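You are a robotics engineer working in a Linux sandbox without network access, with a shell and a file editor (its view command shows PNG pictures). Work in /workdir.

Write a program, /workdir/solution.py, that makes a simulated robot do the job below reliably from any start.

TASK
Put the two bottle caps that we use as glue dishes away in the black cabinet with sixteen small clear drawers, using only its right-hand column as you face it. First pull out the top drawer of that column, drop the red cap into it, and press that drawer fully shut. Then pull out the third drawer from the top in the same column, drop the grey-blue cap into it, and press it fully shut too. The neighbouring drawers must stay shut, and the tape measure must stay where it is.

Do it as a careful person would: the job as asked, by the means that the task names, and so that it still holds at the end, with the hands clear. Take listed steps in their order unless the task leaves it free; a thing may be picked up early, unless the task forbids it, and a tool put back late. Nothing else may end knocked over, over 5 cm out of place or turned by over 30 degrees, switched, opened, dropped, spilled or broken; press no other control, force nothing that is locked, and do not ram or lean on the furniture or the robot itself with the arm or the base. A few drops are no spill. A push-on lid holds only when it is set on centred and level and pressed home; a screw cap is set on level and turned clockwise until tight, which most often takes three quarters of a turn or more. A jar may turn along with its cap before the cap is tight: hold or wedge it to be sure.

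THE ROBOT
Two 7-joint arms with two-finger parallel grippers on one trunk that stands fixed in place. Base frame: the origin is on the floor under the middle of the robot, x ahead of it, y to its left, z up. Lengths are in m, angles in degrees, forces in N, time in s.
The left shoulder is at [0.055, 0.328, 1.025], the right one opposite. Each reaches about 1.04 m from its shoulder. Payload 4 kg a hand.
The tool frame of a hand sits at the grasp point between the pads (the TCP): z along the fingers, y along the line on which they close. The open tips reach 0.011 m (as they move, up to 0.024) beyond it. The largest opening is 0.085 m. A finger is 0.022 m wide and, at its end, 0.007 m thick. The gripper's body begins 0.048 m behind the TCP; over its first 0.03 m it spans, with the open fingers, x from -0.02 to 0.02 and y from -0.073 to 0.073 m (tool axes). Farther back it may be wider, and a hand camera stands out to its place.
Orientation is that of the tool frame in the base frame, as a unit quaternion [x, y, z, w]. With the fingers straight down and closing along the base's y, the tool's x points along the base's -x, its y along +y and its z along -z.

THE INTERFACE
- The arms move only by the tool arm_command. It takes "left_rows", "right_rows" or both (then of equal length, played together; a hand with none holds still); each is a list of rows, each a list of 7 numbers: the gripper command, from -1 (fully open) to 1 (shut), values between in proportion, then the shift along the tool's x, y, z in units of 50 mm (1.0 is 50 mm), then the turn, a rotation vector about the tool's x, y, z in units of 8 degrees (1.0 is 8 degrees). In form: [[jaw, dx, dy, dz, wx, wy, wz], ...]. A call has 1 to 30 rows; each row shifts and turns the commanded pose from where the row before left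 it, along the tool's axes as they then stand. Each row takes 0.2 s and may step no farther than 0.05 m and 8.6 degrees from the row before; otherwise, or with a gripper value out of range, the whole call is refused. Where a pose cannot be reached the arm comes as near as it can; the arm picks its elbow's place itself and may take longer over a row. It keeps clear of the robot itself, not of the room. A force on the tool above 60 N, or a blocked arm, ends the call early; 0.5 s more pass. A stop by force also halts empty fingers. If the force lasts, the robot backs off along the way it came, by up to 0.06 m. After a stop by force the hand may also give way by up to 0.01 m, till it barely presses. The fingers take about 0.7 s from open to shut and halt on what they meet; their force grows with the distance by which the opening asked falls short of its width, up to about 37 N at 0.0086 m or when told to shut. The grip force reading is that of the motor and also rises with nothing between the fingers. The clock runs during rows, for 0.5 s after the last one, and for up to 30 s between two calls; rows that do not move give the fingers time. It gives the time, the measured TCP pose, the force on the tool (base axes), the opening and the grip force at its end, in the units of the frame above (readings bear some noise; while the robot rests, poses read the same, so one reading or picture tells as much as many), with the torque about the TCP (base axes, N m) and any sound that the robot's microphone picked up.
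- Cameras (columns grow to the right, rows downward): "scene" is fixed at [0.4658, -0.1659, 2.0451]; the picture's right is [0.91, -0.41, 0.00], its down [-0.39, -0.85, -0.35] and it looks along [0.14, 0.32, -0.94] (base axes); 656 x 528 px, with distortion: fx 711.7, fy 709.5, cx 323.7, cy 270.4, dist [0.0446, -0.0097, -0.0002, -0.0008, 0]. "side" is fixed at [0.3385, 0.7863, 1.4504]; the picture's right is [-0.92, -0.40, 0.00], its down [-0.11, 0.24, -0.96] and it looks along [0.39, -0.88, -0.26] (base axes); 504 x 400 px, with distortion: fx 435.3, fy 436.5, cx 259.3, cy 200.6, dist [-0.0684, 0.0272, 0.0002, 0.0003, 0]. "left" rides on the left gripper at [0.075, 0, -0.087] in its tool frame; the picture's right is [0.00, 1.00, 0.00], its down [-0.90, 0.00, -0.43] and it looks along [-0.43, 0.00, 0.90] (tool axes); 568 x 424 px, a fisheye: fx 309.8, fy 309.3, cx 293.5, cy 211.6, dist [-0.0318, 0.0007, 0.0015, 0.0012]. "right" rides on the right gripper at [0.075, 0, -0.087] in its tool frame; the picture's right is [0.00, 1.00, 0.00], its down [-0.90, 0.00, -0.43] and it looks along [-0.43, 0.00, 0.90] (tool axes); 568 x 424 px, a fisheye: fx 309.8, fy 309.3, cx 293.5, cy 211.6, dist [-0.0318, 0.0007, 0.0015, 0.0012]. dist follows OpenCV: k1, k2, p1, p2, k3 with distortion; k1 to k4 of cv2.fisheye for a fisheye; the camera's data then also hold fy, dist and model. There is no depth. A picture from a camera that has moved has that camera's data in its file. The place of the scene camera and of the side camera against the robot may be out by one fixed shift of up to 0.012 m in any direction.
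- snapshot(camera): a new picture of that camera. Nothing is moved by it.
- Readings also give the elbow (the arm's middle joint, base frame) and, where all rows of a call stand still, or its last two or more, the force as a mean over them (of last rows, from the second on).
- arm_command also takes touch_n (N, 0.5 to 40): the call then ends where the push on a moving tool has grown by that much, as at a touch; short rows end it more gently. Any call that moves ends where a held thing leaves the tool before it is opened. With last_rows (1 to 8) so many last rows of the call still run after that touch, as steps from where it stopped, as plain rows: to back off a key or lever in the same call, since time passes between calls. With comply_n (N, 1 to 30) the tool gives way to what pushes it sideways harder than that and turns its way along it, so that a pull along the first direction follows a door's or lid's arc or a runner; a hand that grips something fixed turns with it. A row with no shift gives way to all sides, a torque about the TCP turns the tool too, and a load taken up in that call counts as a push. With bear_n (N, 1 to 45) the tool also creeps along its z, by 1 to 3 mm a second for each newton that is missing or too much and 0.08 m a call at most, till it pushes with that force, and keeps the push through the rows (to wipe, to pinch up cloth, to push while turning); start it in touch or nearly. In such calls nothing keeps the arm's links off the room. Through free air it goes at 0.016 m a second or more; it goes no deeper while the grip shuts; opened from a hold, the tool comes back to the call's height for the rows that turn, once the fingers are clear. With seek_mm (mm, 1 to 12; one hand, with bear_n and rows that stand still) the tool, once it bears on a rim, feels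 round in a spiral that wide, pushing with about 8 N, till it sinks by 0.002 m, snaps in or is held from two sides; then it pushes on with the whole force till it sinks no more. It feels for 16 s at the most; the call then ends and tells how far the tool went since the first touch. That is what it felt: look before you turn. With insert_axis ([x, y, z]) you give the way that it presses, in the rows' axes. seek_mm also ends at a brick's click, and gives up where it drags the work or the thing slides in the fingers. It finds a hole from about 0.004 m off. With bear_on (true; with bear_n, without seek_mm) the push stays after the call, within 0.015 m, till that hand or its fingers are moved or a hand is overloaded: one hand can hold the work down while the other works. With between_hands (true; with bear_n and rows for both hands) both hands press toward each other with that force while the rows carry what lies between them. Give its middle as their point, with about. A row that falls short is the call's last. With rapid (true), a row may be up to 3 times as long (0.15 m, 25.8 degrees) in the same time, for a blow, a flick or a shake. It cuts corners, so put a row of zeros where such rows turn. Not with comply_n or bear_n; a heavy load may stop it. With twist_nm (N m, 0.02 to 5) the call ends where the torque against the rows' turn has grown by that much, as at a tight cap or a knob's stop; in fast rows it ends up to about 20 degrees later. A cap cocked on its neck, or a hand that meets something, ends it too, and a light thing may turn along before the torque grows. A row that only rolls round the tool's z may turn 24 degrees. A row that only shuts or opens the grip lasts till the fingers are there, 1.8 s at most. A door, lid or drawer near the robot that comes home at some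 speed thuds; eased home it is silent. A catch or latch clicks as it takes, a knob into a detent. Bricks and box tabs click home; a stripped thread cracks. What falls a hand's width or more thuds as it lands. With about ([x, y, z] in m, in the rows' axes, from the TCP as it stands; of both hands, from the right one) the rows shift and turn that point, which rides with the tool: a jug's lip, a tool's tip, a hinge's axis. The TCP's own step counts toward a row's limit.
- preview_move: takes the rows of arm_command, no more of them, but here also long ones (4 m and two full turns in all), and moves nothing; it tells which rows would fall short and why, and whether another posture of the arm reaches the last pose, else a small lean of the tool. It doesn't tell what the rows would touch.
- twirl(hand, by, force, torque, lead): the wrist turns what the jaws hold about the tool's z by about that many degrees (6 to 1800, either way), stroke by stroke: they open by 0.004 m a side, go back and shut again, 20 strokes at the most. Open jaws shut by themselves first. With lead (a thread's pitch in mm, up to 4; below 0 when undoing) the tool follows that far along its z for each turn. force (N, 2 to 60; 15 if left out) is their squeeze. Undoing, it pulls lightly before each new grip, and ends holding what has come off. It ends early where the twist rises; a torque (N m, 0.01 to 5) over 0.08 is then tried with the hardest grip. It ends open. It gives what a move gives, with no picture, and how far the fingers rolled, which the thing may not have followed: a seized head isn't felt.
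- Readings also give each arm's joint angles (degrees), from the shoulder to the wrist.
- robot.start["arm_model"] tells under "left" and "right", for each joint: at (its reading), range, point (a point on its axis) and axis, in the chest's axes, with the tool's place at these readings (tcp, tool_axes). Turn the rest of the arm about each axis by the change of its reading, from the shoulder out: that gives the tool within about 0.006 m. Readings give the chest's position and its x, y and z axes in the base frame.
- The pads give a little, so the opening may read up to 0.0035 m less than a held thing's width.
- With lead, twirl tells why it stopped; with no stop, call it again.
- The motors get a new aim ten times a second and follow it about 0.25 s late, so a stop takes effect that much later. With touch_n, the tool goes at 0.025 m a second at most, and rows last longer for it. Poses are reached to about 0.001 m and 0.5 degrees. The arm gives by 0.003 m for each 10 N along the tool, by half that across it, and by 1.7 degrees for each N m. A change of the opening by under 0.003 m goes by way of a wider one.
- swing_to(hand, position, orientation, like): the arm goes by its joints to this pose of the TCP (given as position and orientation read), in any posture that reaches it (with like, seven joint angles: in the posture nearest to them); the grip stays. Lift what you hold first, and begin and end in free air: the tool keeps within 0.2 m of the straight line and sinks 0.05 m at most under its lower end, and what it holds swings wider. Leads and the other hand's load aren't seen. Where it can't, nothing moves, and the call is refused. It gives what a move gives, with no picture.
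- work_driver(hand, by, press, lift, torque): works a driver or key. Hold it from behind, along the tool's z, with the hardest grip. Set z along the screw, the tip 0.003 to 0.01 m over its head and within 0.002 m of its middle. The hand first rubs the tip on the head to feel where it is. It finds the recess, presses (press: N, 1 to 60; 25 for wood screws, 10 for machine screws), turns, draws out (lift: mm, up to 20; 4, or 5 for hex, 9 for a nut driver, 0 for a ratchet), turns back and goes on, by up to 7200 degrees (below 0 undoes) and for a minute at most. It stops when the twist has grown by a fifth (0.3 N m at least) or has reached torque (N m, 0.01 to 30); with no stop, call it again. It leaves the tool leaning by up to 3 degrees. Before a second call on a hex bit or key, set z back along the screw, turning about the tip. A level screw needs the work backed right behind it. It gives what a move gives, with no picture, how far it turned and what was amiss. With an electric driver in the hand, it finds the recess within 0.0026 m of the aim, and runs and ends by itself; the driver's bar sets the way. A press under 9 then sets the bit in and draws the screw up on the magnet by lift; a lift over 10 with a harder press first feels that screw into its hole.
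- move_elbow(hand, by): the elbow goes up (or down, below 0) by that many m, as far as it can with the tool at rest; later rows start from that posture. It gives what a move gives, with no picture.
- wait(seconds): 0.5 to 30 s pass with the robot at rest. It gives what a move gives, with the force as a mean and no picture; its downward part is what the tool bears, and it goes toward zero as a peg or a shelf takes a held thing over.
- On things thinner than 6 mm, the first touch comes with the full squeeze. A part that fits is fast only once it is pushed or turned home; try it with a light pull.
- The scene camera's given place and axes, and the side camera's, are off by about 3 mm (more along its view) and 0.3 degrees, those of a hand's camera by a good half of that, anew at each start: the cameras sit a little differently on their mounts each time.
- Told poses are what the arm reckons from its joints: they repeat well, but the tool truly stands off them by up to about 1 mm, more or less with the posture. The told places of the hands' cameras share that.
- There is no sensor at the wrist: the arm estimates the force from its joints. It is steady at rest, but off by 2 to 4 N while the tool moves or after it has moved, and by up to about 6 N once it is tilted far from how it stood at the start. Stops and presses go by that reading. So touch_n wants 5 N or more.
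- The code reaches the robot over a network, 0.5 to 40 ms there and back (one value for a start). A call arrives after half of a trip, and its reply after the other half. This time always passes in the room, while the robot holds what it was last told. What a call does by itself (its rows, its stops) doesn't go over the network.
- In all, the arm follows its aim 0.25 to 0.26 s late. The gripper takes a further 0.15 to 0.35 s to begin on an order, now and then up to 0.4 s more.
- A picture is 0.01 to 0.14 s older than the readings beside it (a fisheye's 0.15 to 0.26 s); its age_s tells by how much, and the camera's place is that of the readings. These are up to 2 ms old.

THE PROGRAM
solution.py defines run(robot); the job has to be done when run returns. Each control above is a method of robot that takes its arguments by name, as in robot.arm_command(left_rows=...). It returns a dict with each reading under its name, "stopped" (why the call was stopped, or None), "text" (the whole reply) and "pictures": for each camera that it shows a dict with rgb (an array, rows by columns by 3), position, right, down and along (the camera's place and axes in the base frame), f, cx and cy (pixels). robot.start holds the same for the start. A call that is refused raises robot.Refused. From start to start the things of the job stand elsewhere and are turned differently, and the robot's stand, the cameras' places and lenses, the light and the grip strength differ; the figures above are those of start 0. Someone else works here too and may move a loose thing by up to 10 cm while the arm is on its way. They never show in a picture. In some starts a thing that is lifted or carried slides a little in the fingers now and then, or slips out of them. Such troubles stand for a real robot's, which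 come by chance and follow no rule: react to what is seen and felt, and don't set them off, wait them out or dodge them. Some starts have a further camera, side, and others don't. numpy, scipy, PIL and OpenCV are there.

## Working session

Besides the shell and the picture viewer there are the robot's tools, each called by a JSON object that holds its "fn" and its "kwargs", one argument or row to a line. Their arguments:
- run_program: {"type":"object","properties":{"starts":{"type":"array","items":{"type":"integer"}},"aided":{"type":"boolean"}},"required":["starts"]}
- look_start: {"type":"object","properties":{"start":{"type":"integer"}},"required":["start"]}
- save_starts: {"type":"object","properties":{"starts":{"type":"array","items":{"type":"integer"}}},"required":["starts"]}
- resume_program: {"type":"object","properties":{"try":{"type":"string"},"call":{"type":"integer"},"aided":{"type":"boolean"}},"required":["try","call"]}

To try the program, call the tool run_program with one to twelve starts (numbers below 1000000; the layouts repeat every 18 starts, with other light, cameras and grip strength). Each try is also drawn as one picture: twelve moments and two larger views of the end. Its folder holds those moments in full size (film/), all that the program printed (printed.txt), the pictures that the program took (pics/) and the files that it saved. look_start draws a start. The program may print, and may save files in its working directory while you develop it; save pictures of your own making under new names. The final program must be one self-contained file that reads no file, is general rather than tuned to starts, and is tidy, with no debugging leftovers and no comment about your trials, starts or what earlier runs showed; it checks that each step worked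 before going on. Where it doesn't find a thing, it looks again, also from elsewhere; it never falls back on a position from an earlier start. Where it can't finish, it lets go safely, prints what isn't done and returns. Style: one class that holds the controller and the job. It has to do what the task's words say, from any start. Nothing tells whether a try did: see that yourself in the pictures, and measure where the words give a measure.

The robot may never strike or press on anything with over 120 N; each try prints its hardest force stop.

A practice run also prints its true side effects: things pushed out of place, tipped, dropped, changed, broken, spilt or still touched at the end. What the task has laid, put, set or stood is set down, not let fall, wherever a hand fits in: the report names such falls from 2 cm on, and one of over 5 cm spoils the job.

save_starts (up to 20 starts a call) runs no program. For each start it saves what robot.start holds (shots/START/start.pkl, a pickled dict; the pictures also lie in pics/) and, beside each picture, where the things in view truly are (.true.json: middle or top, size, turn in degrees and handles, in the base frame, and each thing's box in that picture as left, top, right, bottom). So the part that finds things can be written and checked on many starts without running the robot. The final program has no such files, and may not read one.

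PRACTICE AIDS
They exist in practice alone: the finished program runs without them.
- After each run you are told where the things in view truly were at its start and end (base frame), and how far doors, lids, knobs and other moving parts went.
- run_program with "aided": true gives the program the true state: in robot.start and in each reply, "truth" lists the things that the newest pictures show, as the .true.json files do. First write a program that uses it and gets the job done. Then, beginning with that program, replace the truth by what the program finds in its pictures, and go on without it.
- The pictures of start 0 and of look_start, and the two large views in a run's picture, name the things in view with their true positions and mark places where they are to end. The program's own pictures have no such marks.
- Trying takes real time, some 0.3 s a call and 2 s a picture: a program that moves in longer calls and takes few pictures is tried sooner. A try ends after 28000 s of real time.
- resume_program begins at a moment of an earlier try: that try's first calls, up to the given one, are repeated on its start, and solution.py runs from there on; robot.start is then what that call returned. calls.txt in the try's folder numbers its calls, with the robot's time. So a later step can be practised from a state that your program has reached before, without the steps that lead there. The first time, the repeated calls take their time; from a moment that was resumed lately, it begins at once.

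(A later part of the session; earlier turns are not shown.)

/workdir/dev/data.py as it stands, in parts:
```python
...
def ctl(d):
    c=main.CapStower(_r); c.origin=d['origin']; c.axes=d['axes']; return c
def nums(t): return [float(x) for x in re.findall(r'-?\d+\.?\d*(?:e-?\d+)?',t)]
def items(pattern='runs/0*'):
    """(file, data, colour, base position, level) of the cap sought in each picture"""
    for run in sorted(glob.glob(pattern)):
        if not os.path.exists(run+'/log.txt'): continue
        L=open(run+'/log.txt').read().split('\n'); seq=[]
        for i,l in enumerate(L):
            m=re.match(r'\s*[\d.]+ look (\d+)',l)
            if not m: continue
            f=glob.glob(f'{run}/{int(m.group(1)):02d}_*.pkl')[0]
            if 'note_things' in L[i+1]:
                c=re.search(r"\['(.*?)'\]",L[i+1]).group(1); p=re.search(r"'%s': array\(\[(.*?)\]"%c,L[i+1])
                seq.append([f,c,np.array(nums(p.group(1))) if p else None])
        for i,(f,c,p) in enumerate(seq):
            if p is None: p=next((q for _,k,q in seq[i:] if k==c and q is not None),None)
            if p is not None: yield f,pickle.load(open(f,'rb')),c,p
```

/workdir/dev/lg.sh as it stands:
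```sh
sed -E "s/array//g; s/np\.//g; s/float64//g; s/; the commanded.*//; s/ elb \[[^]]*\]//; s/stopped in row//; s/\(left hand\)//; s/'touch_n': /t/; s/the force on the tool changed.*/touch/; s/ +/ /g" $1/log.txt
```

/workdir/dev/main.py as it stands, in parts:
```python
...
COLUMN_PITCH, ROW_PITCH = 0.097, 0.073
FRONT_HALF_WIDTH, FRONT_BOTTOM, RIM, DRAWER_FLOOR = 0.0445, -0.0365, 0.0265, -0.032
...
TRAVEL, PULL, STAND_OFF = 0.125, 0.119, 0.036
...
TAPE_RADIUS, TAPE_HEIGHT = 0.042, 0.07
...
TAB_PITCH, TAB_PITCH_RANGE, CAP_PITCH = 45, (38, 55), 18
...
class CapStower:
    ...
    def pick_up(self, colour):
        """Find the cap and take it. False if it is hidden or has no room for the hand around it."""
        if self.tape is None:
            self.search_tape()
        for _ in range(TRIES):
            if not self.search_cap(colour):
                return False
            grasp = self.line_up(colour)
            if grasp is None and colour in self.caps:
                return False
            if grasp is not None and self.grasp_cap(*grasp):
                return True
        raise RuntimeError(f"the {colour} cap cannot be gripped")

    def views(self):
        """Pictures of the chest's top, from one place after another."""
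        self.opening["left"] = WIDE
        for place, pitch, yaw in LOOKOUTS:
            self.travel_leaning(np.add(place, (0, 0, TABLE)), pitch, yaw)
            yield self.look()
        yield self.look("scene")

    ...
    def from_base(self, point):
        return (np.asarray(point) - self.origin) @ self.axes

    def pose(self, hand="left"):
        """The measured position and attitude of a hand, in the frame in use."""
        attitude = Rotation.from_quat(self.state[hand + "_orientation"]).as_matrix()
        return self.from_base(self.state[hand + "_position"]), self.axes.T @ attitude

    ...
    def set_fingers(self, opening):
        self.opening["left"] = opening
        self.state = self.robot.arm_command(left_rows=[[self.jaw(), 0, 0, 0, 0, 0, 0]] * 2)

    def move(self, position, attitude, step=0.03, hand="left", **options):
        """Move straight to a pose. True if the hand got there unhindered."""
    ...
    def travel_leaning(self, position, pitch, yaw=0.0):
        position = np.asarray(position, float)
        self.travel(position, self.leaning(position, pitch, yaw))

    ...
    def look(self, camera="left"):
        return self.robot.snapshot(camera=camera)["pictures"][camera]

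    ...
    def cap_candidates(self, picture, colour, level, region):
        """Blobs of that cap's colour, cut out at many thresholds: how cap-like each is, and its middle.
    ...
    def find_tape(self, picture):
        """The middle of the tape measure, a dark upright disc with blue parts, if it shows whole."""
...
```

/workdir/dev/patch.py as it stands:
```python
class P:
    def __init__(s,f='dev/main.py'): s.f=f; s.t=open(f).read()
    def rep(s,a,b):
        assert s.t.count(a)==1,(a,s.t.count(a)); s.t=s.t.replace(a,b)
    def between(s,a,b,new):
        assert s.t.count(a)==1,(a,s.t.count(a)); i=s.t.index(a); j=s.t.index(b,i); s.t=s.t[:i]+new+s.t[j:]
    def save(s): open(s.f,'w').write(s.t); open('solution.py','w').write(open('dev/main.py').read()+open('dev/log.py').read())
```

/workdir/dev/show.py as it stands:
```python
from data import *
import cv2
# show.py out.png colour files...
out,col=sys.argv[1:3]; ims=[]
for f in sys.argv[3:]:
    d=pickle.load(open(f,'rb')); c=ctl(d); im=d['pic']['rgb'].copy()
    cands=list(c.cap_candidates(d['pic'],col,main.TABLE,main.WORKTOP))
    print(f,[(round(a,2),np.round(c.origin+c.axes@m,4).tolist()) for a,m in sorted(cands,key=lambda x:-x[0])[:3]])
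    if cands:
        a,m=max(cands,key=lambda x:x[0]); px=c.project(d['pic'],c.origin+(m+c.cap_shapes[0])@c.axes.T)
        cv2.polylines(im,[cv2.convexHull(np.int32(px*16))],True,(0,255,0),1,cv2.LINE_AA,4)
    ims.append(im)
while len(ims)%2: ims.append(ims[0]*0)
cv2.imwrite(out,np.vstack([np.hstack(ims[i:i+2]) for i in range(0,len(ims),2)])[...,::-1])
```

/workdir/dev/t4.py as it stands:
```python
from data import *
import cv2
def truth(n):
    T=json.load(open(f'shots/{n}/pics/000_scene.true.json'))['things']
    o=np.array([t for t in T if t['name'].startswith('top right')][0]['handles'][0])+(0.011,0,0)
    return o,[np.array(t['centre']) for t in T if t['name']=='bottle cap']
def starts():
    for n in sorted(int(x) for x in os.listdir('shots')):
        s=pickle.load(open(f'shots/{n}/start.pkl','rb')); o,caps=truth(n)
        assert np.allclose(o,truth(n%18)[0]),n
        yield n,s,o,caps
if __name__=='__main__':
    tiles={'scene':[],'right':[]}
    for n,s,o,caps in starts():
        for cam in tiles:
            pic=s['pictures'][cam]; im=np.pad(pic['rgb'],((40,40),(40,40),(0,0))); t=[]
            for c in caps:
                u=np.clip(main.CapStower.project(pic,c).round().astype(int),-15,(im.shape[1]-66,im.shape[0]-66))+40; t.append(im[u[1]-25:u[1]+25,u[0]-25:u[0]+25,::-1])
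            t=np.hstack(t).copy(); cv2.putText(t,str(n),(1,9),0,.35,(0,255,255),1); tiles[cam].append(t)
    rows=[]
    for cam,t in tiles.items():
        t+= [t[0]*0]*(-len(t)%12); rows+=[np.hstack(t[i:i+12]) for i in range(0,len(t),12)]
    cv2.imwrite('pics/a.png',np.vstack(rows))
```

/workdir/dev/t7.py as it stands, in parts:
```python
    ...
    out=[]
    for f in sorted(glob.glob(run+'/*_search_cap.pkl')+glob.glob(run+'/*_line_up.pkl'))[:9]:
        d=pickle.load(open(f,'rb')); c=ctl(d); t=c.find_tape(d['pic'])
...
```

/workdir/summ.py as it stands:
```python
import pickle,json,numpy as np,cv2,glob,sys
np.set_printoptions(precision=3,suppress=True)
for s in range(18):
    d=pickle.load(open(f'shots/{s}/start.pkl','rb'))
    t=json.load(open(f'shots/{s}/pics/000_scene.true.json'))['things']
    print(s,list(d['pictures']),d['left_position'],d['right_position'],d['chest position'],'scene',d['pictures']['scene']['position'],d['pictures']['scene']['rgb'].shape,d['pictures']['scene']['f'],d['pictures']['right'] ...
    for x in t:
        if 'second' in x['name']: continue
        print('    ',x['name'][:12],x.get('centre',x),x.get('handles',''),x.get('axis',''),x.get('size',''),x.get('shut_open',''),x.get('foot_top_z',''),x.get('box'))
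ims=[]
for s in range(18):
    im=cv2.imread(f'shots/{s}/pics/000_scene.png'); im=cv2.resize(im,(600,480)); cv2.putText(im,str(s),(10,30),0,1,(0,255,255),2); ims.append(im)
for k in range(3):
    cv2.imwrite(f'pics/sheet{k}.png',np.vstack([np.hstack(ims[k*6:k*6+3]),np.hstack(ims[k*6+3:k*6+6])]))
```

```bash
cd /workdir && for r in 011_start108 011_start121; do sh dev/lg.sh runs/$r | grep -E "NOK|PLACE|False|bring" | grep -v "{t[67]}.*touch" | cut -c1-170; echo; done; sh dev/lg.sh runs/011_start121 | grep -E "comply|\-0.18.* -0.139" | cut -c1-170; cat dev/summ.py
```

```text
 28.8 press [7] -> False 
 29.7 pinch_tab [0] -> False 
 61.4 PLACE red -0.035 -0.1 True
 91.2 PLACE red -0.05 0.03 True
 120.5 PLACE red -0.04 -0.33 True
 126.3 mv [-0.0646 -0.325 -0.2284] p47 y-11 {t6} err [-77.4 15.6 74.5] F [0.2, -2.7, 0.5] w 0.0307 q [ 30 61 -57 55 93 65 104] NOK None 
 159.0 PLACE red -0.25 -0.35 True
 162.7 mv [-0.254 -0.3491 -0.227 ] p24 y-12 {t6} err [-0.1 -0.6 77.5] F [0.7, -1.6, 1.2] w 0.0307 q [ 42 63 -60 30 72 86 124] NOK None 
 216.2 mv [0.0004 0. 0.007 ] p45 y0 {t10} err [-20. -1.7 2. ] F [-1.2, -1.8, 1.2] w 0.0725 q [ 0 48 -61 49 73 67 133] NOK 9 : touch
 232.9 PLACE grey-blue -0.055 0.0 True
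 236.8 mv [-0.0676 -0.0042 -0.227 ] p30 y19 {t6} err [-43. -13.8 77.4] F [-1.8, -0.9, -1.3] w 0.0307 q [ 6 51 -53 62 68 74 104] NOK None 
 279.2 plan_grasp ['grey-blue'] -> False None
 279.2 PLACE grey-blue -0.06 -0.085 False
 279.2 PLACE grey-blue -0.125 -0.01 True
 308.3 PLACE grey-blue -0.15 0.1 True
 363.0 mv [ 0.0004 0. -0.139 ] p45 y-0 {t10} err [-20.1 0.1 1.3] F [-2.4, -1.3, 0.0] w 0.0722 q [ -1 49 -47 69 76 48 114] NOK 9 : touch

 26.6 press [7] -> False 
 27.5 pinch_tab [0] -> False 
 59.1 PLACE red -0.035 -0.1 True
 88.2 PLACE red -0.05 0.03 True
 117.1 PLACE red -0.04 -0.33 True
 148.3 PLACE red -0.25 -0.35 True
 200.5 mv [0.0004 0. 0.007 ] p45 y0 {t10} err [-20.1 0.3 -0.4] F [-3.1, -1.4, 1.3] w 0.0725 q [ -97 10 -127 109 42 42 129] NOK 8 : touch
 216.9 PLACE grey-blue -0.055 0.0 True
 242.6 plan_grasp ['grey-blue'] -> False None
 242.6 line_up ['grey-blue'] -> False 
 246.5 seen_in_drawer ['grey-blue', 2] -> False 
 258.7 mv [ 0.0008 0. -0.139 ] p40 y0 {t10} err [-19.8 -0.4 0.8] F [-3.9, -0.5, 0.9] w 0.0725 q [-121 -7 -135 124 22 14 144] NOK 9 : touch
 299.7 bring_into_the_open ['grey-blue', 2] -> None 
 314.8 PLACE grey-blue -0.06 -0.085 True
 343.8 PLACE grey-blue -0.125 -0.01 True
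 377.7 PLACE grey-blue -0.15 0.1 True
 432.0 mv [ 0.0008 0. -0.139 ] p40 y0 {t10} err [-19.3 -1.3 -0.2] F [-3.7, -1.6, 1.2] w 0.0725 q [-42 23 -82 124 78 43 90] NOK 8 : touch

 37.3 mv [-0.0372 0.0038 0.008 ] p45 y-0 {'comply_n': 4} err [ 1.4 0.1 -0.2] F [-1.5, 5.3, 2.7] w 0.0556 q [ -50 36 -121 110 75 80 100] 
 39.9 mv [-0.1442 0. 0.008 ] p45 y-0 {'comply_n': 4} err [-0.2 0.6 0.2] F [-2.0, 0.4, -3.3] w 0.0556 q [ -58 34 -142 119 65 89 90] 
 235.8 mv [-0.0362 -0.0006 -0.1387] p40 y-0 {'comply_n': 4} err [-0.6 -0.3 0.1] F [-0.9, -6.3, -0.1] w 0.0556 q [-106 -6 -122 127 30 14 134] 
 238.2 mv [-0.1432 0. -0.1387] p40 y-0 {'comply_n': 4} err [1. 0.4 0.8] F [-1.2, 1.4, 0.4] w 0.0559 q [ -80 15 -129 139 70 44 81] 
 240.4 mv [-0.1802 0. -0.139 ] p40 y-0 err [-0.6 -0.1 -0.5] F [-1.7, -3.0, 0.0] w 0.0725 q [ -80 19 -139 142 66 51 77] 
 249.2 mv [-0.1802 0. -0.139 ] p40 y-0 err [-0.1 0.1 -0.9] F [-1.0, 0.5, -1.9] w 0.0725 q [-102 16 -153 142 62 43 85] 
 294.7 mv [-0.0361 -0. -0.1386] p40 y-0 {'comply_n': 4} err [ 1.4 0.2 -0.4] F [-1.5, -2.2, 0.6] w 0.0556 q [-111 -5 -127 127 33 13 132] 
 297.2 mv [-0.1431 0. -0.1386] p40 y-0 {'comply_n': 4} err [-1.1 0.6 0.5] F [-1.1, -0.3, 2.4] w 0.0556 q [ -93 14 -137 139 68 38 86] 
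 299.7 mv [-0.1802 0. -0.139 ] p40 y-0 err [ 0.3 -0.4 0.7] F [-0.8, -2.7, -0.1] w 0.0725 q [ -91 17 -146 141 64 46 81] 
 422.6 mv [-0.1802 0. -0.139 ] p40 y-0 err [-1.3 -0.9 0.4] F [-0.8, -1.9, -0.7] w 0.0725 q [ -66 23 -132 141 67 59 73] 
import sys,re,json,glob,numpy as np
def nums(t): return [float(x) for x in re.findall(r'-?\d+\.?\d*(?:e-?\d+)?',t)]
for d in sys.argv[1:]:
    n=int(d.split('start')[-1].strip('/')); T=json.load(open(f'shots/{n%18}/pics/000_scene.true.json'))['things']
    h=[t for t in T if t['name'].startswith('top right')][0]['handles'][0]; o=np.array(h)+(0.011,0,0)
    L=open(d+'/log.txt').read().replace('np.float64','').replace('float64','').split('\n'); ev=[]; elb=[]; q4=[]; F=[]; fit=None; rooms=[]; errs=[]; last=None
    for l in L:
        if ' mv ' in l:
            e=nums(re.search(r'elb \[(.*?)\]',l).group(1)); elb.append(e); q=nums(re.search(r' q \[(.*?)\]',l).group(1)); q4.append(q[3])
            F.append(np.linalg.norm(nums(re.search(r' F \[(.*?)\]',l).group(1))))
            er=np.linalg.norm(nums(re.search(r' err \[(.*?)\]',l).group(1)))
            if 'NOK' in l:
                if not('changed by' in l and er>8): ev.append(l[:6].strip()+' NOK '+re.sub(r' +',' ',l[l.index('mv'):l.index(' F ')])+l[l.index('NOK')+3:][-45:])
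                else: last=l
            else: errs.append(er)
            if 'heard' in l and 'click' not in l: ev.append(l[:6].strip()+' '+l[l.index('heard'):])
            if l.count('p') and ' w 0.0 ' in l: ev.append(l[:6].strip()+' empty')
        elif 'fit_cabinet' in l: fit=nums(l.split('->')[1])
        elif 'plan_grasp' in l and 'room' in l: rooms.append(round(nums(l.split('room')[1])[0]*1000))
        if '-> False' in l or ("-> None" in l and 'line_up' in l): ev.append(re.sub(r' +',' ',l.strip())[:40])
    elb=np.array(elb); m=elb[:,2].argmin()
    print(d.split('/')[1],'fit err',np.round((np.array(fit[:3])-o)*1000,1),'yaw %.1f m %.2f'%tuple(fit[3:5]),'elb',elb[m],'q4 %d..%d'%(min(q4),max(q4)),'F %.0f'%max(F),'err %.1f'%max(errs),'room',rooms,'looks',sum(' look ' in l for l in L))
    for e in ev: print('     ',e)grep: warning: stray \ before -
```

View /workdir/runs/011_start121/film.png

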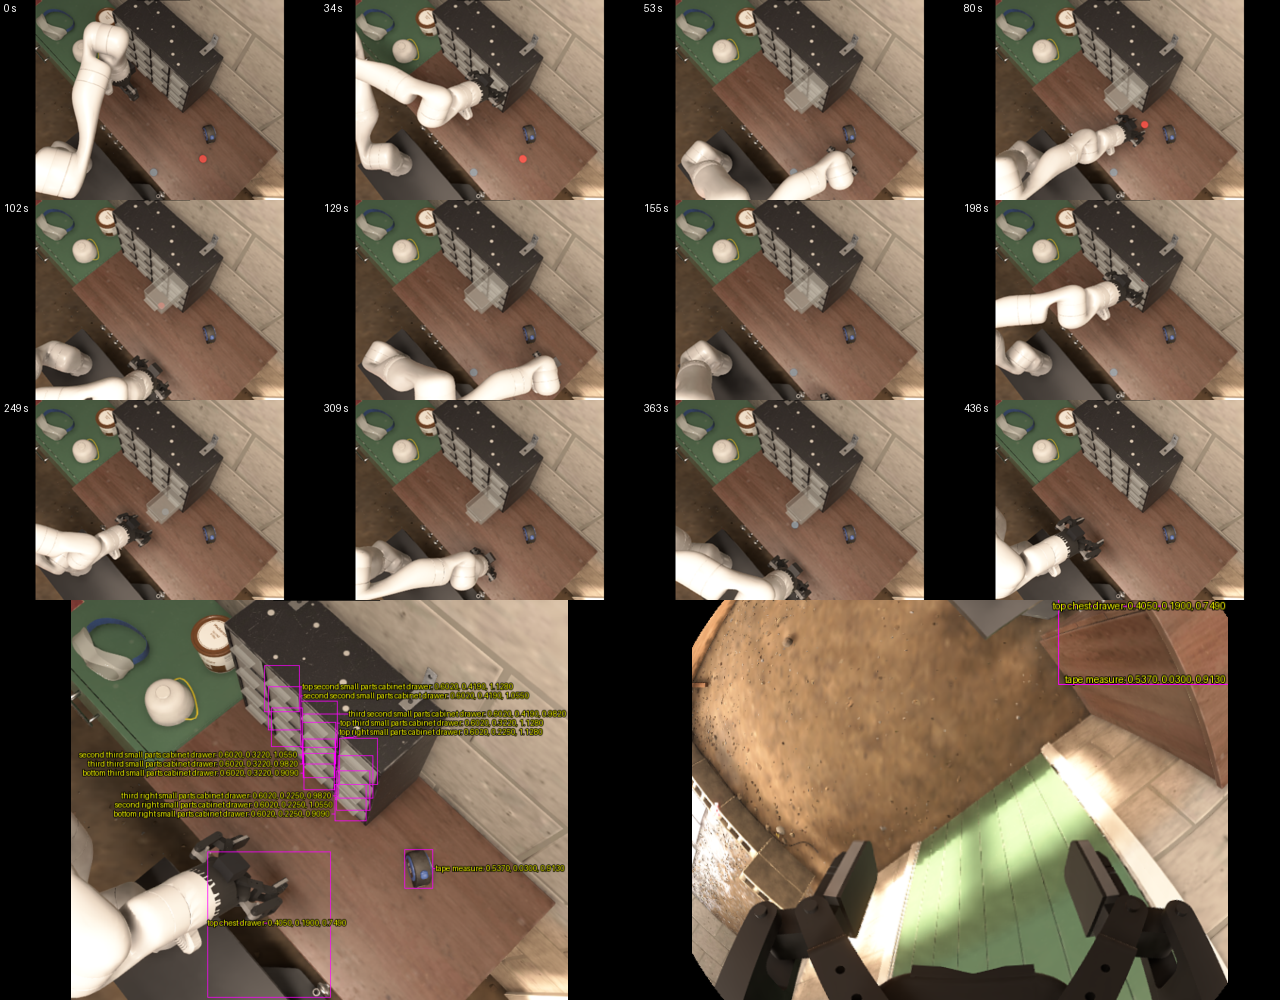

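```bash
cd /workdir && cat dev/cover.py; time python3 dev/cover.py
```

```text
import sys,pickle,json,numpy as np,time
sys.path.insert(0,'dev'); import main
from multiprocessing import Pool
class R: pass
def job(a):
    n,row,x,y,tape=a
    r=R(); r.start=pickle.load(open(f'shots/{n}/start.pkl','rb')) if n not in C else C[n]; C[n]=r.start
    T=json.load(open(f'shots/{n}/pics/000_scene.true.json'))['things']
    h=[t for t in T if t['name'].startswith('top right')][0]['handles'][0]
    c=main.CapStower(r); c.use_frame(np.append(np.array(h)+(0.011,0,0),0)); c.open_row=row; c.tape=np.array(tape)
    c.caps={'red':np.array([x,y,main.TABLE+.006])}
    if x>-0.016 and y>-0.071: return '  #'
    if np.hypot(x-tape[0],y-tape[1])<0.045: return '  T'
    g=c.plan_grasp('red')
    return '  .' if g is None else '%3d'%min(99,c.clearance(g[0],g[1])*1000)
C={}
if __name__=='__main__':
    xs=np.arange(0.06,-0.28,-0.03); ys=np.arange(0.12,-0.44,-0.03)
    with Pool() as p:
        for n,tape in ((0,(0.047,-0.2,0)),(13,(0.015,-0.2,0))):
            res={row:np.array(p.map(job,[(n,row,x,y,tape) for x in xs for y in ys])).reshape(len(xs),-1) for row in (0,2,None)}
            print('layout',n,'rows 0 | 2 | none; y',ys[0],'..',round(ys[-1],2))
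            for i,x in enumerate(xs): print('%5.2f'%x,'|'.join(''.join(res[row][i][:(19 if row==0 else 11)]) for row in res))
layout 0 rows 0 | 2 | none; y 0.12 .. -0.42
 0.06   #  #  #  #  #  #  #  .  .  .  T  T  T  .  .  .  .  .  .|  #  #  #  #  #  #  #  .  .  .  T|  #  #  #  #  #  #  #  .  .  .  T
 0.03   #  #  #  #  #  #  #  .  .  .  T  T  T  .  .  .  .  .  .|  #  #  #  #  #  #  #  .  .  .  T|  #  #  #  #  #  #  #  .  .  .  T
 0.00   #  #  #  #  #  #  #  4 13  2  .  1  .  5 14  .  .  .  .|  #  #  #  #  #  #  #  .  8  2  .|  #  #  #  #  #  #  #  4 13  2  .
-0.03  12 14 15 16 16 15 23 28 25 29 22 28 27 23 46 54 72  .  .|  .  .  .  .  .  .  .  9 24 23 22| 12 14 15 16 16 15 23 23 25 29 22
-0.06  32 29 23 25 29 33 27 23 31 47 52 56 47 50 68 75 93 99  .|  .  .  .  .  .  . 10 13 25 36 52| 30 22 33 22 22 21 29 33 47 47 52
-0.09  25 35 37 40 47 35 41 24 34 69 77 84 77 81 97 99 99 99 99|  3  6  1  .  .  2 24 28 26 36 65| 31 34 34 35 35 38 46 58 77 77 77
-0.12  22 23 40 45 33 38 44 29 43 62 95 99 99 99 99 99 99 99 99| 25 22 14 10 10 20 23 22 23 34 64| 62 64 64 65 65 67 75 83 99 99 99
-0.15  38 29 29 22 30 39 45 51 63 81 99 99 99 99 99 99 99 99 99| 27 23 22 22 24 31 22 22 35 49 72| 92 94 94 95 95 97 99 99 99 99 99
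-0.18  59 48 50 52 59 67 72 76 87 99 99 99 99 99 99 99 99 99 99| 29 37 25 23 22 23 22 41 59 72 88| 99 99 99 99 99 99 99 99 99 99 99
-0.21  84 77 79 81 86 94 99 99 99 99 99 99 99 99 99 99 99 99 99| 51 48 42 36 37 40 45 58 82 94 99| 99 99 99 99 99 99 99 99 99 99 99
-0.24  99 99 99 99 99 99 99 99 99 99 99 99 99 99 99 99 99 99 99| 78 77 70 66 67 69 75 83 99 99 99| 99 99 99 99 99 99 99 99 99 99 99
-0.27  99 99 99 99 99 99 99 99 99 99 99 99 99 99 99 99 99 99 99| 99 99 98 96 97 99 99 99 99 99 99| 99 99 99 99 99 99 99 99 99 99 99
layout 13 rows 0 | 2 | none; y 0.12 .. -0.42
 0.06   #  #  #  #  #  #  #  .  1  .  .  .  .  . 21 24 44 69 69|  #  #  #  #  #  #  #  .  1  .  .|  #  #  #  #  #  #  #  .  1  .  .
 0.03   #  #  #  #  #  #  #  .  .  .  T  T  T  3 25 22 43 71 98|  #  #  #  #  #  #  #  .  .  .  T|  #  #  #  #  #  #  #  .  .  .  T
 0.00   #  #  #  #  #  #  #  5  .  .  T  T  T 19 28 23 47 76 99|  #  #  #  #  #  #  #  5  .  .  T|  #  #  #  #  #  #  #  5  .  .  T
-0.03   .  .  .  3 11 15 22 23 17  3  1  . 11 24 22 25 53 82 99|  .  .  .  .  .  .  4  9 10  3  1|  .  .  3  8 12 15 23 23 19  3  1
-0.06  12 16 20 22 28 33 26 23 22 23 23 23 25 27 25 41 65 91 99|  .  .  .  .  .  5 17 19 22 23 23| 21 25 30 24 22 21 22 30 22 23 23
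-0.09  25 25 31 37 47 35 40 30 32 48 49 46 43 46 50 62 81 99 99|  .  .  .  .  . 15 23 26 25 34 49| 22 26 31 34 35 38 45 58 53 48 49
-0.12  22 28 34 42 33 37 41 25 38 63 80 75 72 73 76 86 99 99 99|  1  .  .  .  1 20 21 25 27 34 64| 51 56 61 64 65 68 74 82 84 79 80
-0.15  33 22 24 29 30 39 43 45 57 75 99 99 99 99 99 99 99 99 99| 11  4  7 13 23 31 29 22 27 42 68| 81 86 92 94 95 98 99 99 99 99 99
-0.18  52 41 45 51 59 67 69 70 79 93 99 99 99 99 99 99 99 99 99| 26 20 21 23 27 23 27 40 48 61 80| 99 99 99 99 99 99 99 99 99 99 99
-0.21  68 61 66 72 88 95 97 95 99 99 99 99 99 99 99 99 99 99 99| 42 28 35 35 37 41 43 59 71 82 98| 99 99 99 99 99 99 99 99 99 99 99
-0.24  80 75 79 85 99 99 99 99 99 99 99 99 99 99 99 99 99 99 99| 56 45 46 52 65 68 72 82 95 99 99| 99 99 99 99 99 99 99 99 99 99 99
-0.27  84 92 95 99 99 99 99 99 99 99 99 99 99 99 99 99 99 99 99| 75 67 64 76 94 95 99 99 99 99 99| 99 99 99 99 99 99 99 99 99 99 99
real	1m22.976s
user	2m41.373s
sys	0m0.209s
```

```bash
cd /workdir && cat > dev/moves.py <<'E'
from data import *
from t4 import truth
for run in sorted(glob.glob('runs/0*')):
    if not os.path.exists(run+'/log.txt'): continue
    n=int(run.split('start')[1]); o,caps=truth(n%18); last={}; 
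    for l in open(run+'/log.txt'):
        if 'grasp_cap' in l and 'True' in l: last.pop(cur,None)
        if 'note_things' in l:
            cur=re.search(r"\['(.*?)'\]",l).group(1)
            for c in ('red','grey-blue'):
                m=re.search(r"'%s': array\(\[(.*?)\]"%c,l)
                if m:
                    p=np.array(nums(m.group(1)))-o
                    if c in last and np.linalg.norm(p-last[c])>.015: print(run[5:],l[:6],c,'(sought %s)'%cur,last[c][:2].round(3),'->',p[:2].round(3),'%.0f mm'%(1000*np.linalg.norm(p-last[c])))
                    last[c]=p
for n in range(18):
    o,caps=truth(n); print(n,o[:2].round(2),[(c-o)[:2].round(2).tolist() for c in caps])
E
python3 dev/moves.py
```

```text
004_start13   39.2 grey-blue (sought red) [-0.266 -0.154] -> [-0.237 -0.427] 274 mm
004_start13   53.1 grey-blue (sought red) [-0.237 -0.427] -> [-0.265 -0.153] 276 mm
004_start13   56.1 grey-blue (sought red) [-0.265 -0.153] -> [-0.229 -0.425] 274 mm
004_start13  128.0 grey-blue (sought grey-blue) [-0.229 -0.425] -> [-0.265 -0.154] 273 mm
005_start6   32.2 red (sought red) [-0.178 -0.158] -> [-0.218 -0.175] 44 mm
005_start6   35.1 red (sought red) [-0.218 -0.175] -> [-0.248 -0.191] 34 mm
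005_start7   30.0 grey-blue (sought red) [-0.189 -0.104] -> [ 0.135 -0.161] 330 mm
005_start7   85.2 grey-blue (sought grey-blue) [ 0.135 -0.161] -> [-0.187 -0.103] 328 mm
006_start22   32.4 red (sought red) [-0.131 -0.32 ] -> [-0.172 -0.321] 41 mm
006_start22   34.8 red (sought red) [-0.172 -0.321] -> [-0.203 -0.323] 31 mm
006_start35   42.8 red (sought red) [-0.191 -0.207] -> [-0.118 -0.196] 74 mm
006_start35   45.2 grey-blue (sought red) [-0.268 -0.071] -> [ 0.164 -0.145] 439 mm
006_start35   97.5 grey-blue (sought grey-blue) [ 0.164 -0.145] -> [-0.271 -0.073] 442 mm
009_start114   71.6 red (sought red) [-0.028 -0.228] -> [-0.009 -0.232] 20 mm
009_start20   46.9 red (sought red) [-0.243 -0.258] -> [-0.205 -0.324] 77 mm
010_start121   91.4 red (sought red) [-0.043 -0.106] -> [-0.084 -0.13 ] 48 mm
010_start121  157.8 grey-blue (sought red) [-0.262 -0.151] -> [ 0.1   -0.133] 362 mm
010_start121  178.3 grey-blue (sought red) [ 0.1   -0.133] -> [-0.258 -0.153] 359 mm
011_start121  136.7 grey-blue (sought red) [-0.262 -0.151] -> [ 0.049 -0.174] 312 mm
011_start121  139.8 grey-blue (sought red) [ 0.049 -0.174] -> [ 0.101 -0.132] 67 mm
011_start121  160.5 grey-blue (sought red) [ 0.101 -0.132] -> [-0.26 -0.15] 362 mm
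0 [0.83 0.12] [[-0.14, -0.24], [-0.18, -0.13]]
1 [0.58 0.18] [[-0.12, -0.26], [-0.24, -0.2]]
2 [0.78 0.18] [[-0.24, -0.26], [-0.21, -0.15]]
3 [0.63 0.12] [[-0.12, -0.26], [-0.22, -0.22]]
4 [0.68 0.08] [[-0.13, -0.32], [-0.19, -0.16]]
5 [0.58 0.18] [[-0.11, -0.18], [-0.15, -0.12]]
6 [0.63 0.02] [[-0.18, -0.16], [-0.25, -0.13]]
7 [0.58 0.18] [[-0.06, -0.18], [-0.18, -0.1]]
8 [0.68 0.18] [[-0.19, -0.27], [-0.26, -0.19]]
9 [0.68 0.08] [[-0.16, -0.23], [-0.16, -0.1]]
10 [0.58 0.12] [[-0.11, -0.15], [-0.21, -0.12]]
11 [0.63 0.22] [[-0.19, -0.3], [-0.17, -0.24]]
12 [0.58 0.18] [[-0.22, -0.18], [-0.17, -0.12]]
13 [0.53 0.22] [[-0.08, -0.25], [-0.26, -0.15]]
14 [0.78 0.08] [[-0.12, -0.23], [-0.21, -0.17]]
15 [0.63 0.12] [[-0.12, -0.3], [-0.21, -0.22]]
16 [0.78 0.18] [[-0.26, -0.18], [-0.25, -0.08]]
17 [0.58 0.18] [[-0.19, -0.21], [-0.27, -0.07]]
```

```bash
cd /workdir && grep -E "^ *(136.7|139.8) look" runs/011_start121/log.txt; grep -E "^ *157.8 look" runs/010_start121/log.txt; python3 dev/show.py pics/a.png grey-blue $(for n in $(grep -E "^ *(136.7|139.8) look" runs/011_start121/log.txt | awk '{printf "%02d\n",$3}'); do ls runs/011_start121/${n}_*.pkl; done) $(ls runs/010_start121/$(grep -E "^ *157.8 look" runs/010_start121/log.txt | awk '{printf "%02d",$3}')_*.pkl)
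```

```text
 136.7 look 15 left
 139.8 look 16 left
 157.8 look 18 left
runs/011_start121/15_line_up.pkl [(np.float64(0.85), [0.5792, 0.0515, 0.8942]), (np.float64(0.83), [0.5799, 0.0519, 0.8942]), (np.float64(0.8), [0.5906, 0.0602, 0.885])]
runs/011_start121/16_line_up.pkl [(np.float64(0.86), [0.6312, 0.0934, 0.8942]), (np.float64(0.86), [0.631, 0.0933, 0.8942]), (np.float64(0.86), [0.6311, 0.0933, 0.8942])]
runs/010_start121/18_line_up.pkl [(np.float64(0.86), [0.6296, 0.0919, 0.894]), (np.float64(0.86), [0.6299, 0.092, 0.894]), (np.float64(0.86), [0.6299, 0.092, 0.894])]
```

View /workdir/pics/a.png

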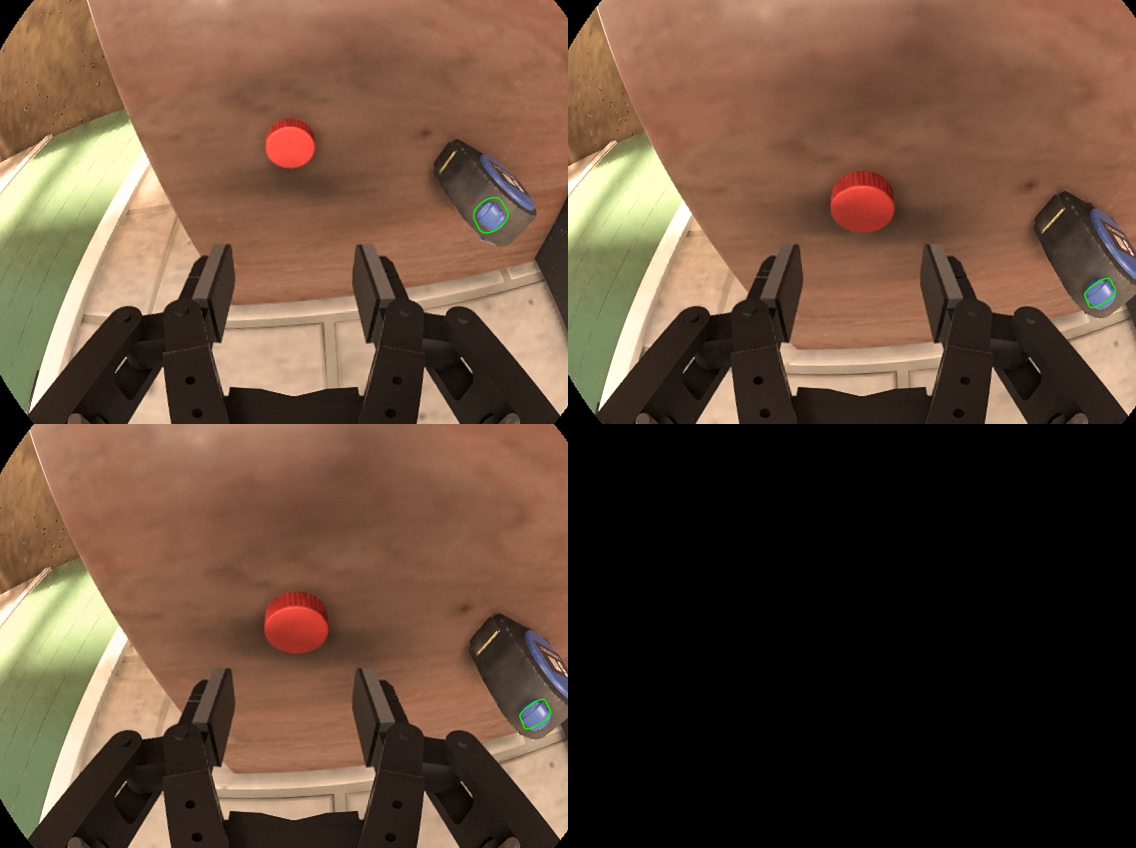

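```bash
cd /workdir && python3 - <<'E'
import sys,re; sys.path.insert(0,'dev')
from patch import P
p=P()
p.rep('''            if agreement > (0.65 if expected else 0.85):
                found.append((agreement, middle))
        return max(found, key=lambda candidate: candidate[0])[1] if found else None
''','''            if agreement > (0.65 if expected else 0.85) and not self.behind_tape(picture, middle):
                found.append((agreement, middle))
        return self.best_of(found)

    def behind_tape(self, picture, point):
        """Whether the line of sight to a point meets the tape measure, whose button looks like a cap."""
        if self.tape is None:
            return False
        eye = self.from_base(picture["position"])
        sight = point - eye
        nearest = eye + sight * np.clip((self.tape - eye) @ sight / (sight @ sight), 0, 1)
        return np.linalg.norm(nearest - self.tape) < TAPE_RADIUS

    @staticmethod
    def best_of(found):
        """The place that agrees best among those (agreement, place), or None."""
        return max(found, key=lambda candidate: candidate[0])[1] if found else None
''')
p.rep('''        return max(found, key=lambda candidate: candidate[0])[1] if found else None


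def run''','''        return self.best_of(found)


def run''')
p.rep("above - (0.02, 0.125, 0)","above - (0.055, 0.125, 0)")
p.save()
E
cat > dev/t8.py <<'E'
from data import *
from multiprocessing import Pool
tapes={}
def tape(run):
    if run not in tapes:
        tapes[run]=None
        for f in sorted(glob.glob(run+'/*_search_cap.pkl')+glob.glob(run+'/*_views.pkl')+glob.glob(run+'/*_line_up.pkl')):
            d=pickle.load(open(f,'rb')); c=ctl(d); t=c.find_tape(d['pic'])
            if t is not None: tapes[run]=t; break
    return tapes[run]
def ev(f):
    d=pickle.load(open(f,'rb')); c=ctl(d); c.tape=tape(os.path.dirname(f)); out=[]
    if c.tape is None: return out
    for col in('red','grey-blue'):
        cs=[(a,m) for a,m in c.cap_candidates(d['pic'],col,main.TABLE,main.WORKTOP) if a>.7 and m[0]>-.04]
        if cs:
            a,m=max(cs,key=lambda x:x[0]); eye=c.from_base(d['pic']['position']); s=m-eye
            dist=np.linalg.norm(eye+s*np.clip((c.tape-eye)@s/(s@s),0,1)-c.tape)
            out.append('%s %s a%.2f %s d%.0f'%(f[5:].replace('start','')[:12],col[:4],a,m[:2].round(2),dist*1000))
    return out
if __name__=='__main__':
    F=[f for f in sorted(glob.glob('runs/0*/*.pkl')) if any(k in f for k in('search_cap','views','line_up'))]
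    with Pool(2) as P: R=[x for r in P.map(ev,F,8) for x in r]
    print(len(F)); print(' | '.join(R))
E
time python3 dev/t8.py
```

```text
384
004_0/03_sea grey a0.73 [ 0.02 -0.21] d27 | 005_7/03_sea grey a0.74 [ 0.1  -0.17] d29 | 005_7/07_sea grey a0.75 [ 0.11 -0.17] d30 | 009_114/03_s grey a0.72 [ 0.12 -0.18] d31 | 009_114/06_s grey a0.74 [ 0.11 -0.18] d32 | 009_114/09_s red a0.95 [-0.03 -0.23] d95 | 009_114/10_l red a0.98 [-0.01 -0.23] d86 | 009_114/11_l red a0.97 [-0.01 -0.23] d85 | 009_114/11_l grey a0.83 [ 0.11 -0.16] d33 | 009_114/12_l red a0.96 [-0.01 -0.23] d87 | 009_114/13_s grey a0.74 [ 0.11 -0.18] d32 | 009_114/14_l grey a0.71 [ 0.17 -0.2 ] d36 | 009_114/16_s grey a0.73 [ 0.11 -0.18] d32 | 009_114/24_s grey a0.74 [ 0.11 -0.18] d34 | 009_114/25_s grey a0.75 [ 0.15 -0.16] d35 | 009_137/05_l grey a0.80 [-0.01  0.39] d198 | 009_20/13_li red a0.98 [-0.03 -0.19] d138 | 009_20/14_li red a0.97 [-0.03 -0.19] d139 | 009_20/15_li red a0.96 [-0.03 -0.19] d139 | 009_20/16_se red a0.96 [-0.04 -0.08] d238 | 009_20/17_li red a0.97 [-0.03 -0.08] d227 | 009_20/18_li red a0.95 [-0.03 -0.08] d223 | 010_108/08_l red a0.96 [-0.04 -0.1 ] d100 | 010_108/09_l red a0.94 [-0.04 -0.1 ] d99 | 010_121/06_l grey a0.72 [ 0.11 -0.2 ] d29 | 010_121/07_s red a0.96 [-0.04 -0.1 ] d109 | 010_121/08_l red a0.95 [-0.04 -0.1 ] d106 | 010_121/15_l grey a0.72 [-0.02  0.37] d281 | 010_121/16_s red a0.97 [-0.04 -0.33] d134 | 010_121/17_l red a0.98 [-0.04 -0.33] d141 | 010_121/17_l grey a0.84 [ 0.05 -0.18] d24 | 010_121/18_l red a0.97 [-0.04 -0.33] d140 | 010_121/18_l grey a0.86 [ 0.1  -0.13] d28 | 010_121/20_l grey a0.73 [ 0.13 -0.18] d31 | 010_121/41_l grey a0.80 [0.  0.4] d217 | 010_121/42_l grey a0.74 [-0.    0.37] d180 | 010_132/07_s red a0.96 [-0.03 -0.1 ] d95 | 010_132/07_s grey a0.70 [ 0.13 -0.18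] d33 | 010_132/08_l red a0.98 [-0.03 -0.1 ] d95 | 010_132/08_l grey a0.71 [ 0.12 -0.2 ] d35 | 010_132/09_l red a0.95 [-0.03 -0.1 ] d95 | 010_132/14_l red a0.97 [-0.04 -0.33] d184 | 010_132/15_l red a0.95 [-0.04 -0.33] d183 | 010_132/33_l grey a0.73 [-0.   0.4] d241 | 011_108/09_l red a0.96 [-0.04 -0.1 ] d96 | 011_108/10_l red a0.93 [-0.04 -0.1 ] d98 | 011_121/06_l grey a0.78 [ 0.07 -0.2 ] d27 | 011_121/07_l grey a0.75 [ 0.12 -0.19] d30 | 011_121/08_v red a0.97 [-0.04 -0.1 ] d110 | 011_121/09_l red a0.96 [-0.04 -0.1 ] d107 | 011_121/10_l red a0.94 [-0.04 -0.1 ] d107 | 011_121/14_v red a0.96 [-0.03 -0.33] d133 | 011_121/15_l red a0.98 [-0.03 -0.33] d138 | 011_121/15_l grey a0.85 [ 0.05 -0.17] d23 | 011_121/16_l red a0.97 [-0.03 -0.33] d139 | 011_121/16_l grey a0.86 [ 0.1  -0.13] d29 | 011_121/18_l grey a0.74 [ 0.13 -0.19] d34 | 011_121/30_v grey a0.70 [ 0.06 -0.22] d32 | 011_121/37_l grey a0.70 [-0.02  0.4 ] d326
real	0m27.252s
user	0m53.484s
sys	0m0.455s
```

```bash
cd /workdir && python3 - <<'E'
import sys,re; sys.path.insert(0,'dev')
from patch import P
p=P()
p.rep("(-0.46, 0.42))","(-0.46, 0.35))")
p.save()
E
cat > dev/front.py <<'E'


class Front(Logged):
    """Practice only: lets the cap go at the drawer's front and tries views."""
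    def lower_and_release(self, middle):
        m = middle + (-0.026, 0.018 if self.open_row else -0.018, 0)
        self.travel_leaning(m + (0, 0, .045), CAP_PITCH)
        self.move(m + (0, 0, .005), self.pose()[1], step=.004, touch_n=6)
        self.set_fingers(0.04); self.holding = False
        self.move(m + (0, 0, .045), self.pose()[1])
        return True
    def seen_in_drawer(self, colour, row):
        level = -row * ROW_PITCH
        inside = ((-TRAVEL, 0.02), (-FRONT_HALF_WIDTH, FRONT_HALF_WIDTH))
        for x, y, height, yaw in ((-0.078, 0, 0.09, 0), (-0.12, 0, 0.05, 0), (-0.07, 0, 0.15, 0), (-0.07, 0, 0.22, 0), (-0.1, 0.05, 0.10, 60)):
            self.travel_leaning((x, y, level + RIM + height), CAP_PITCH, yaw)
            p = self.look(); c = list(self.cap_candidates(p, colour, level + DRAWER_FLOOR, inside))
            print(colour, x, height, yaw, c and [np.round(v, 3) for v in max(c, key=lambda k: k[0])])
        return True


def run(robot):
    Front(robot).run()
E
cat dev/main.py dev/log.py dev/front.py > solution.py
```

```text
(no output)
```

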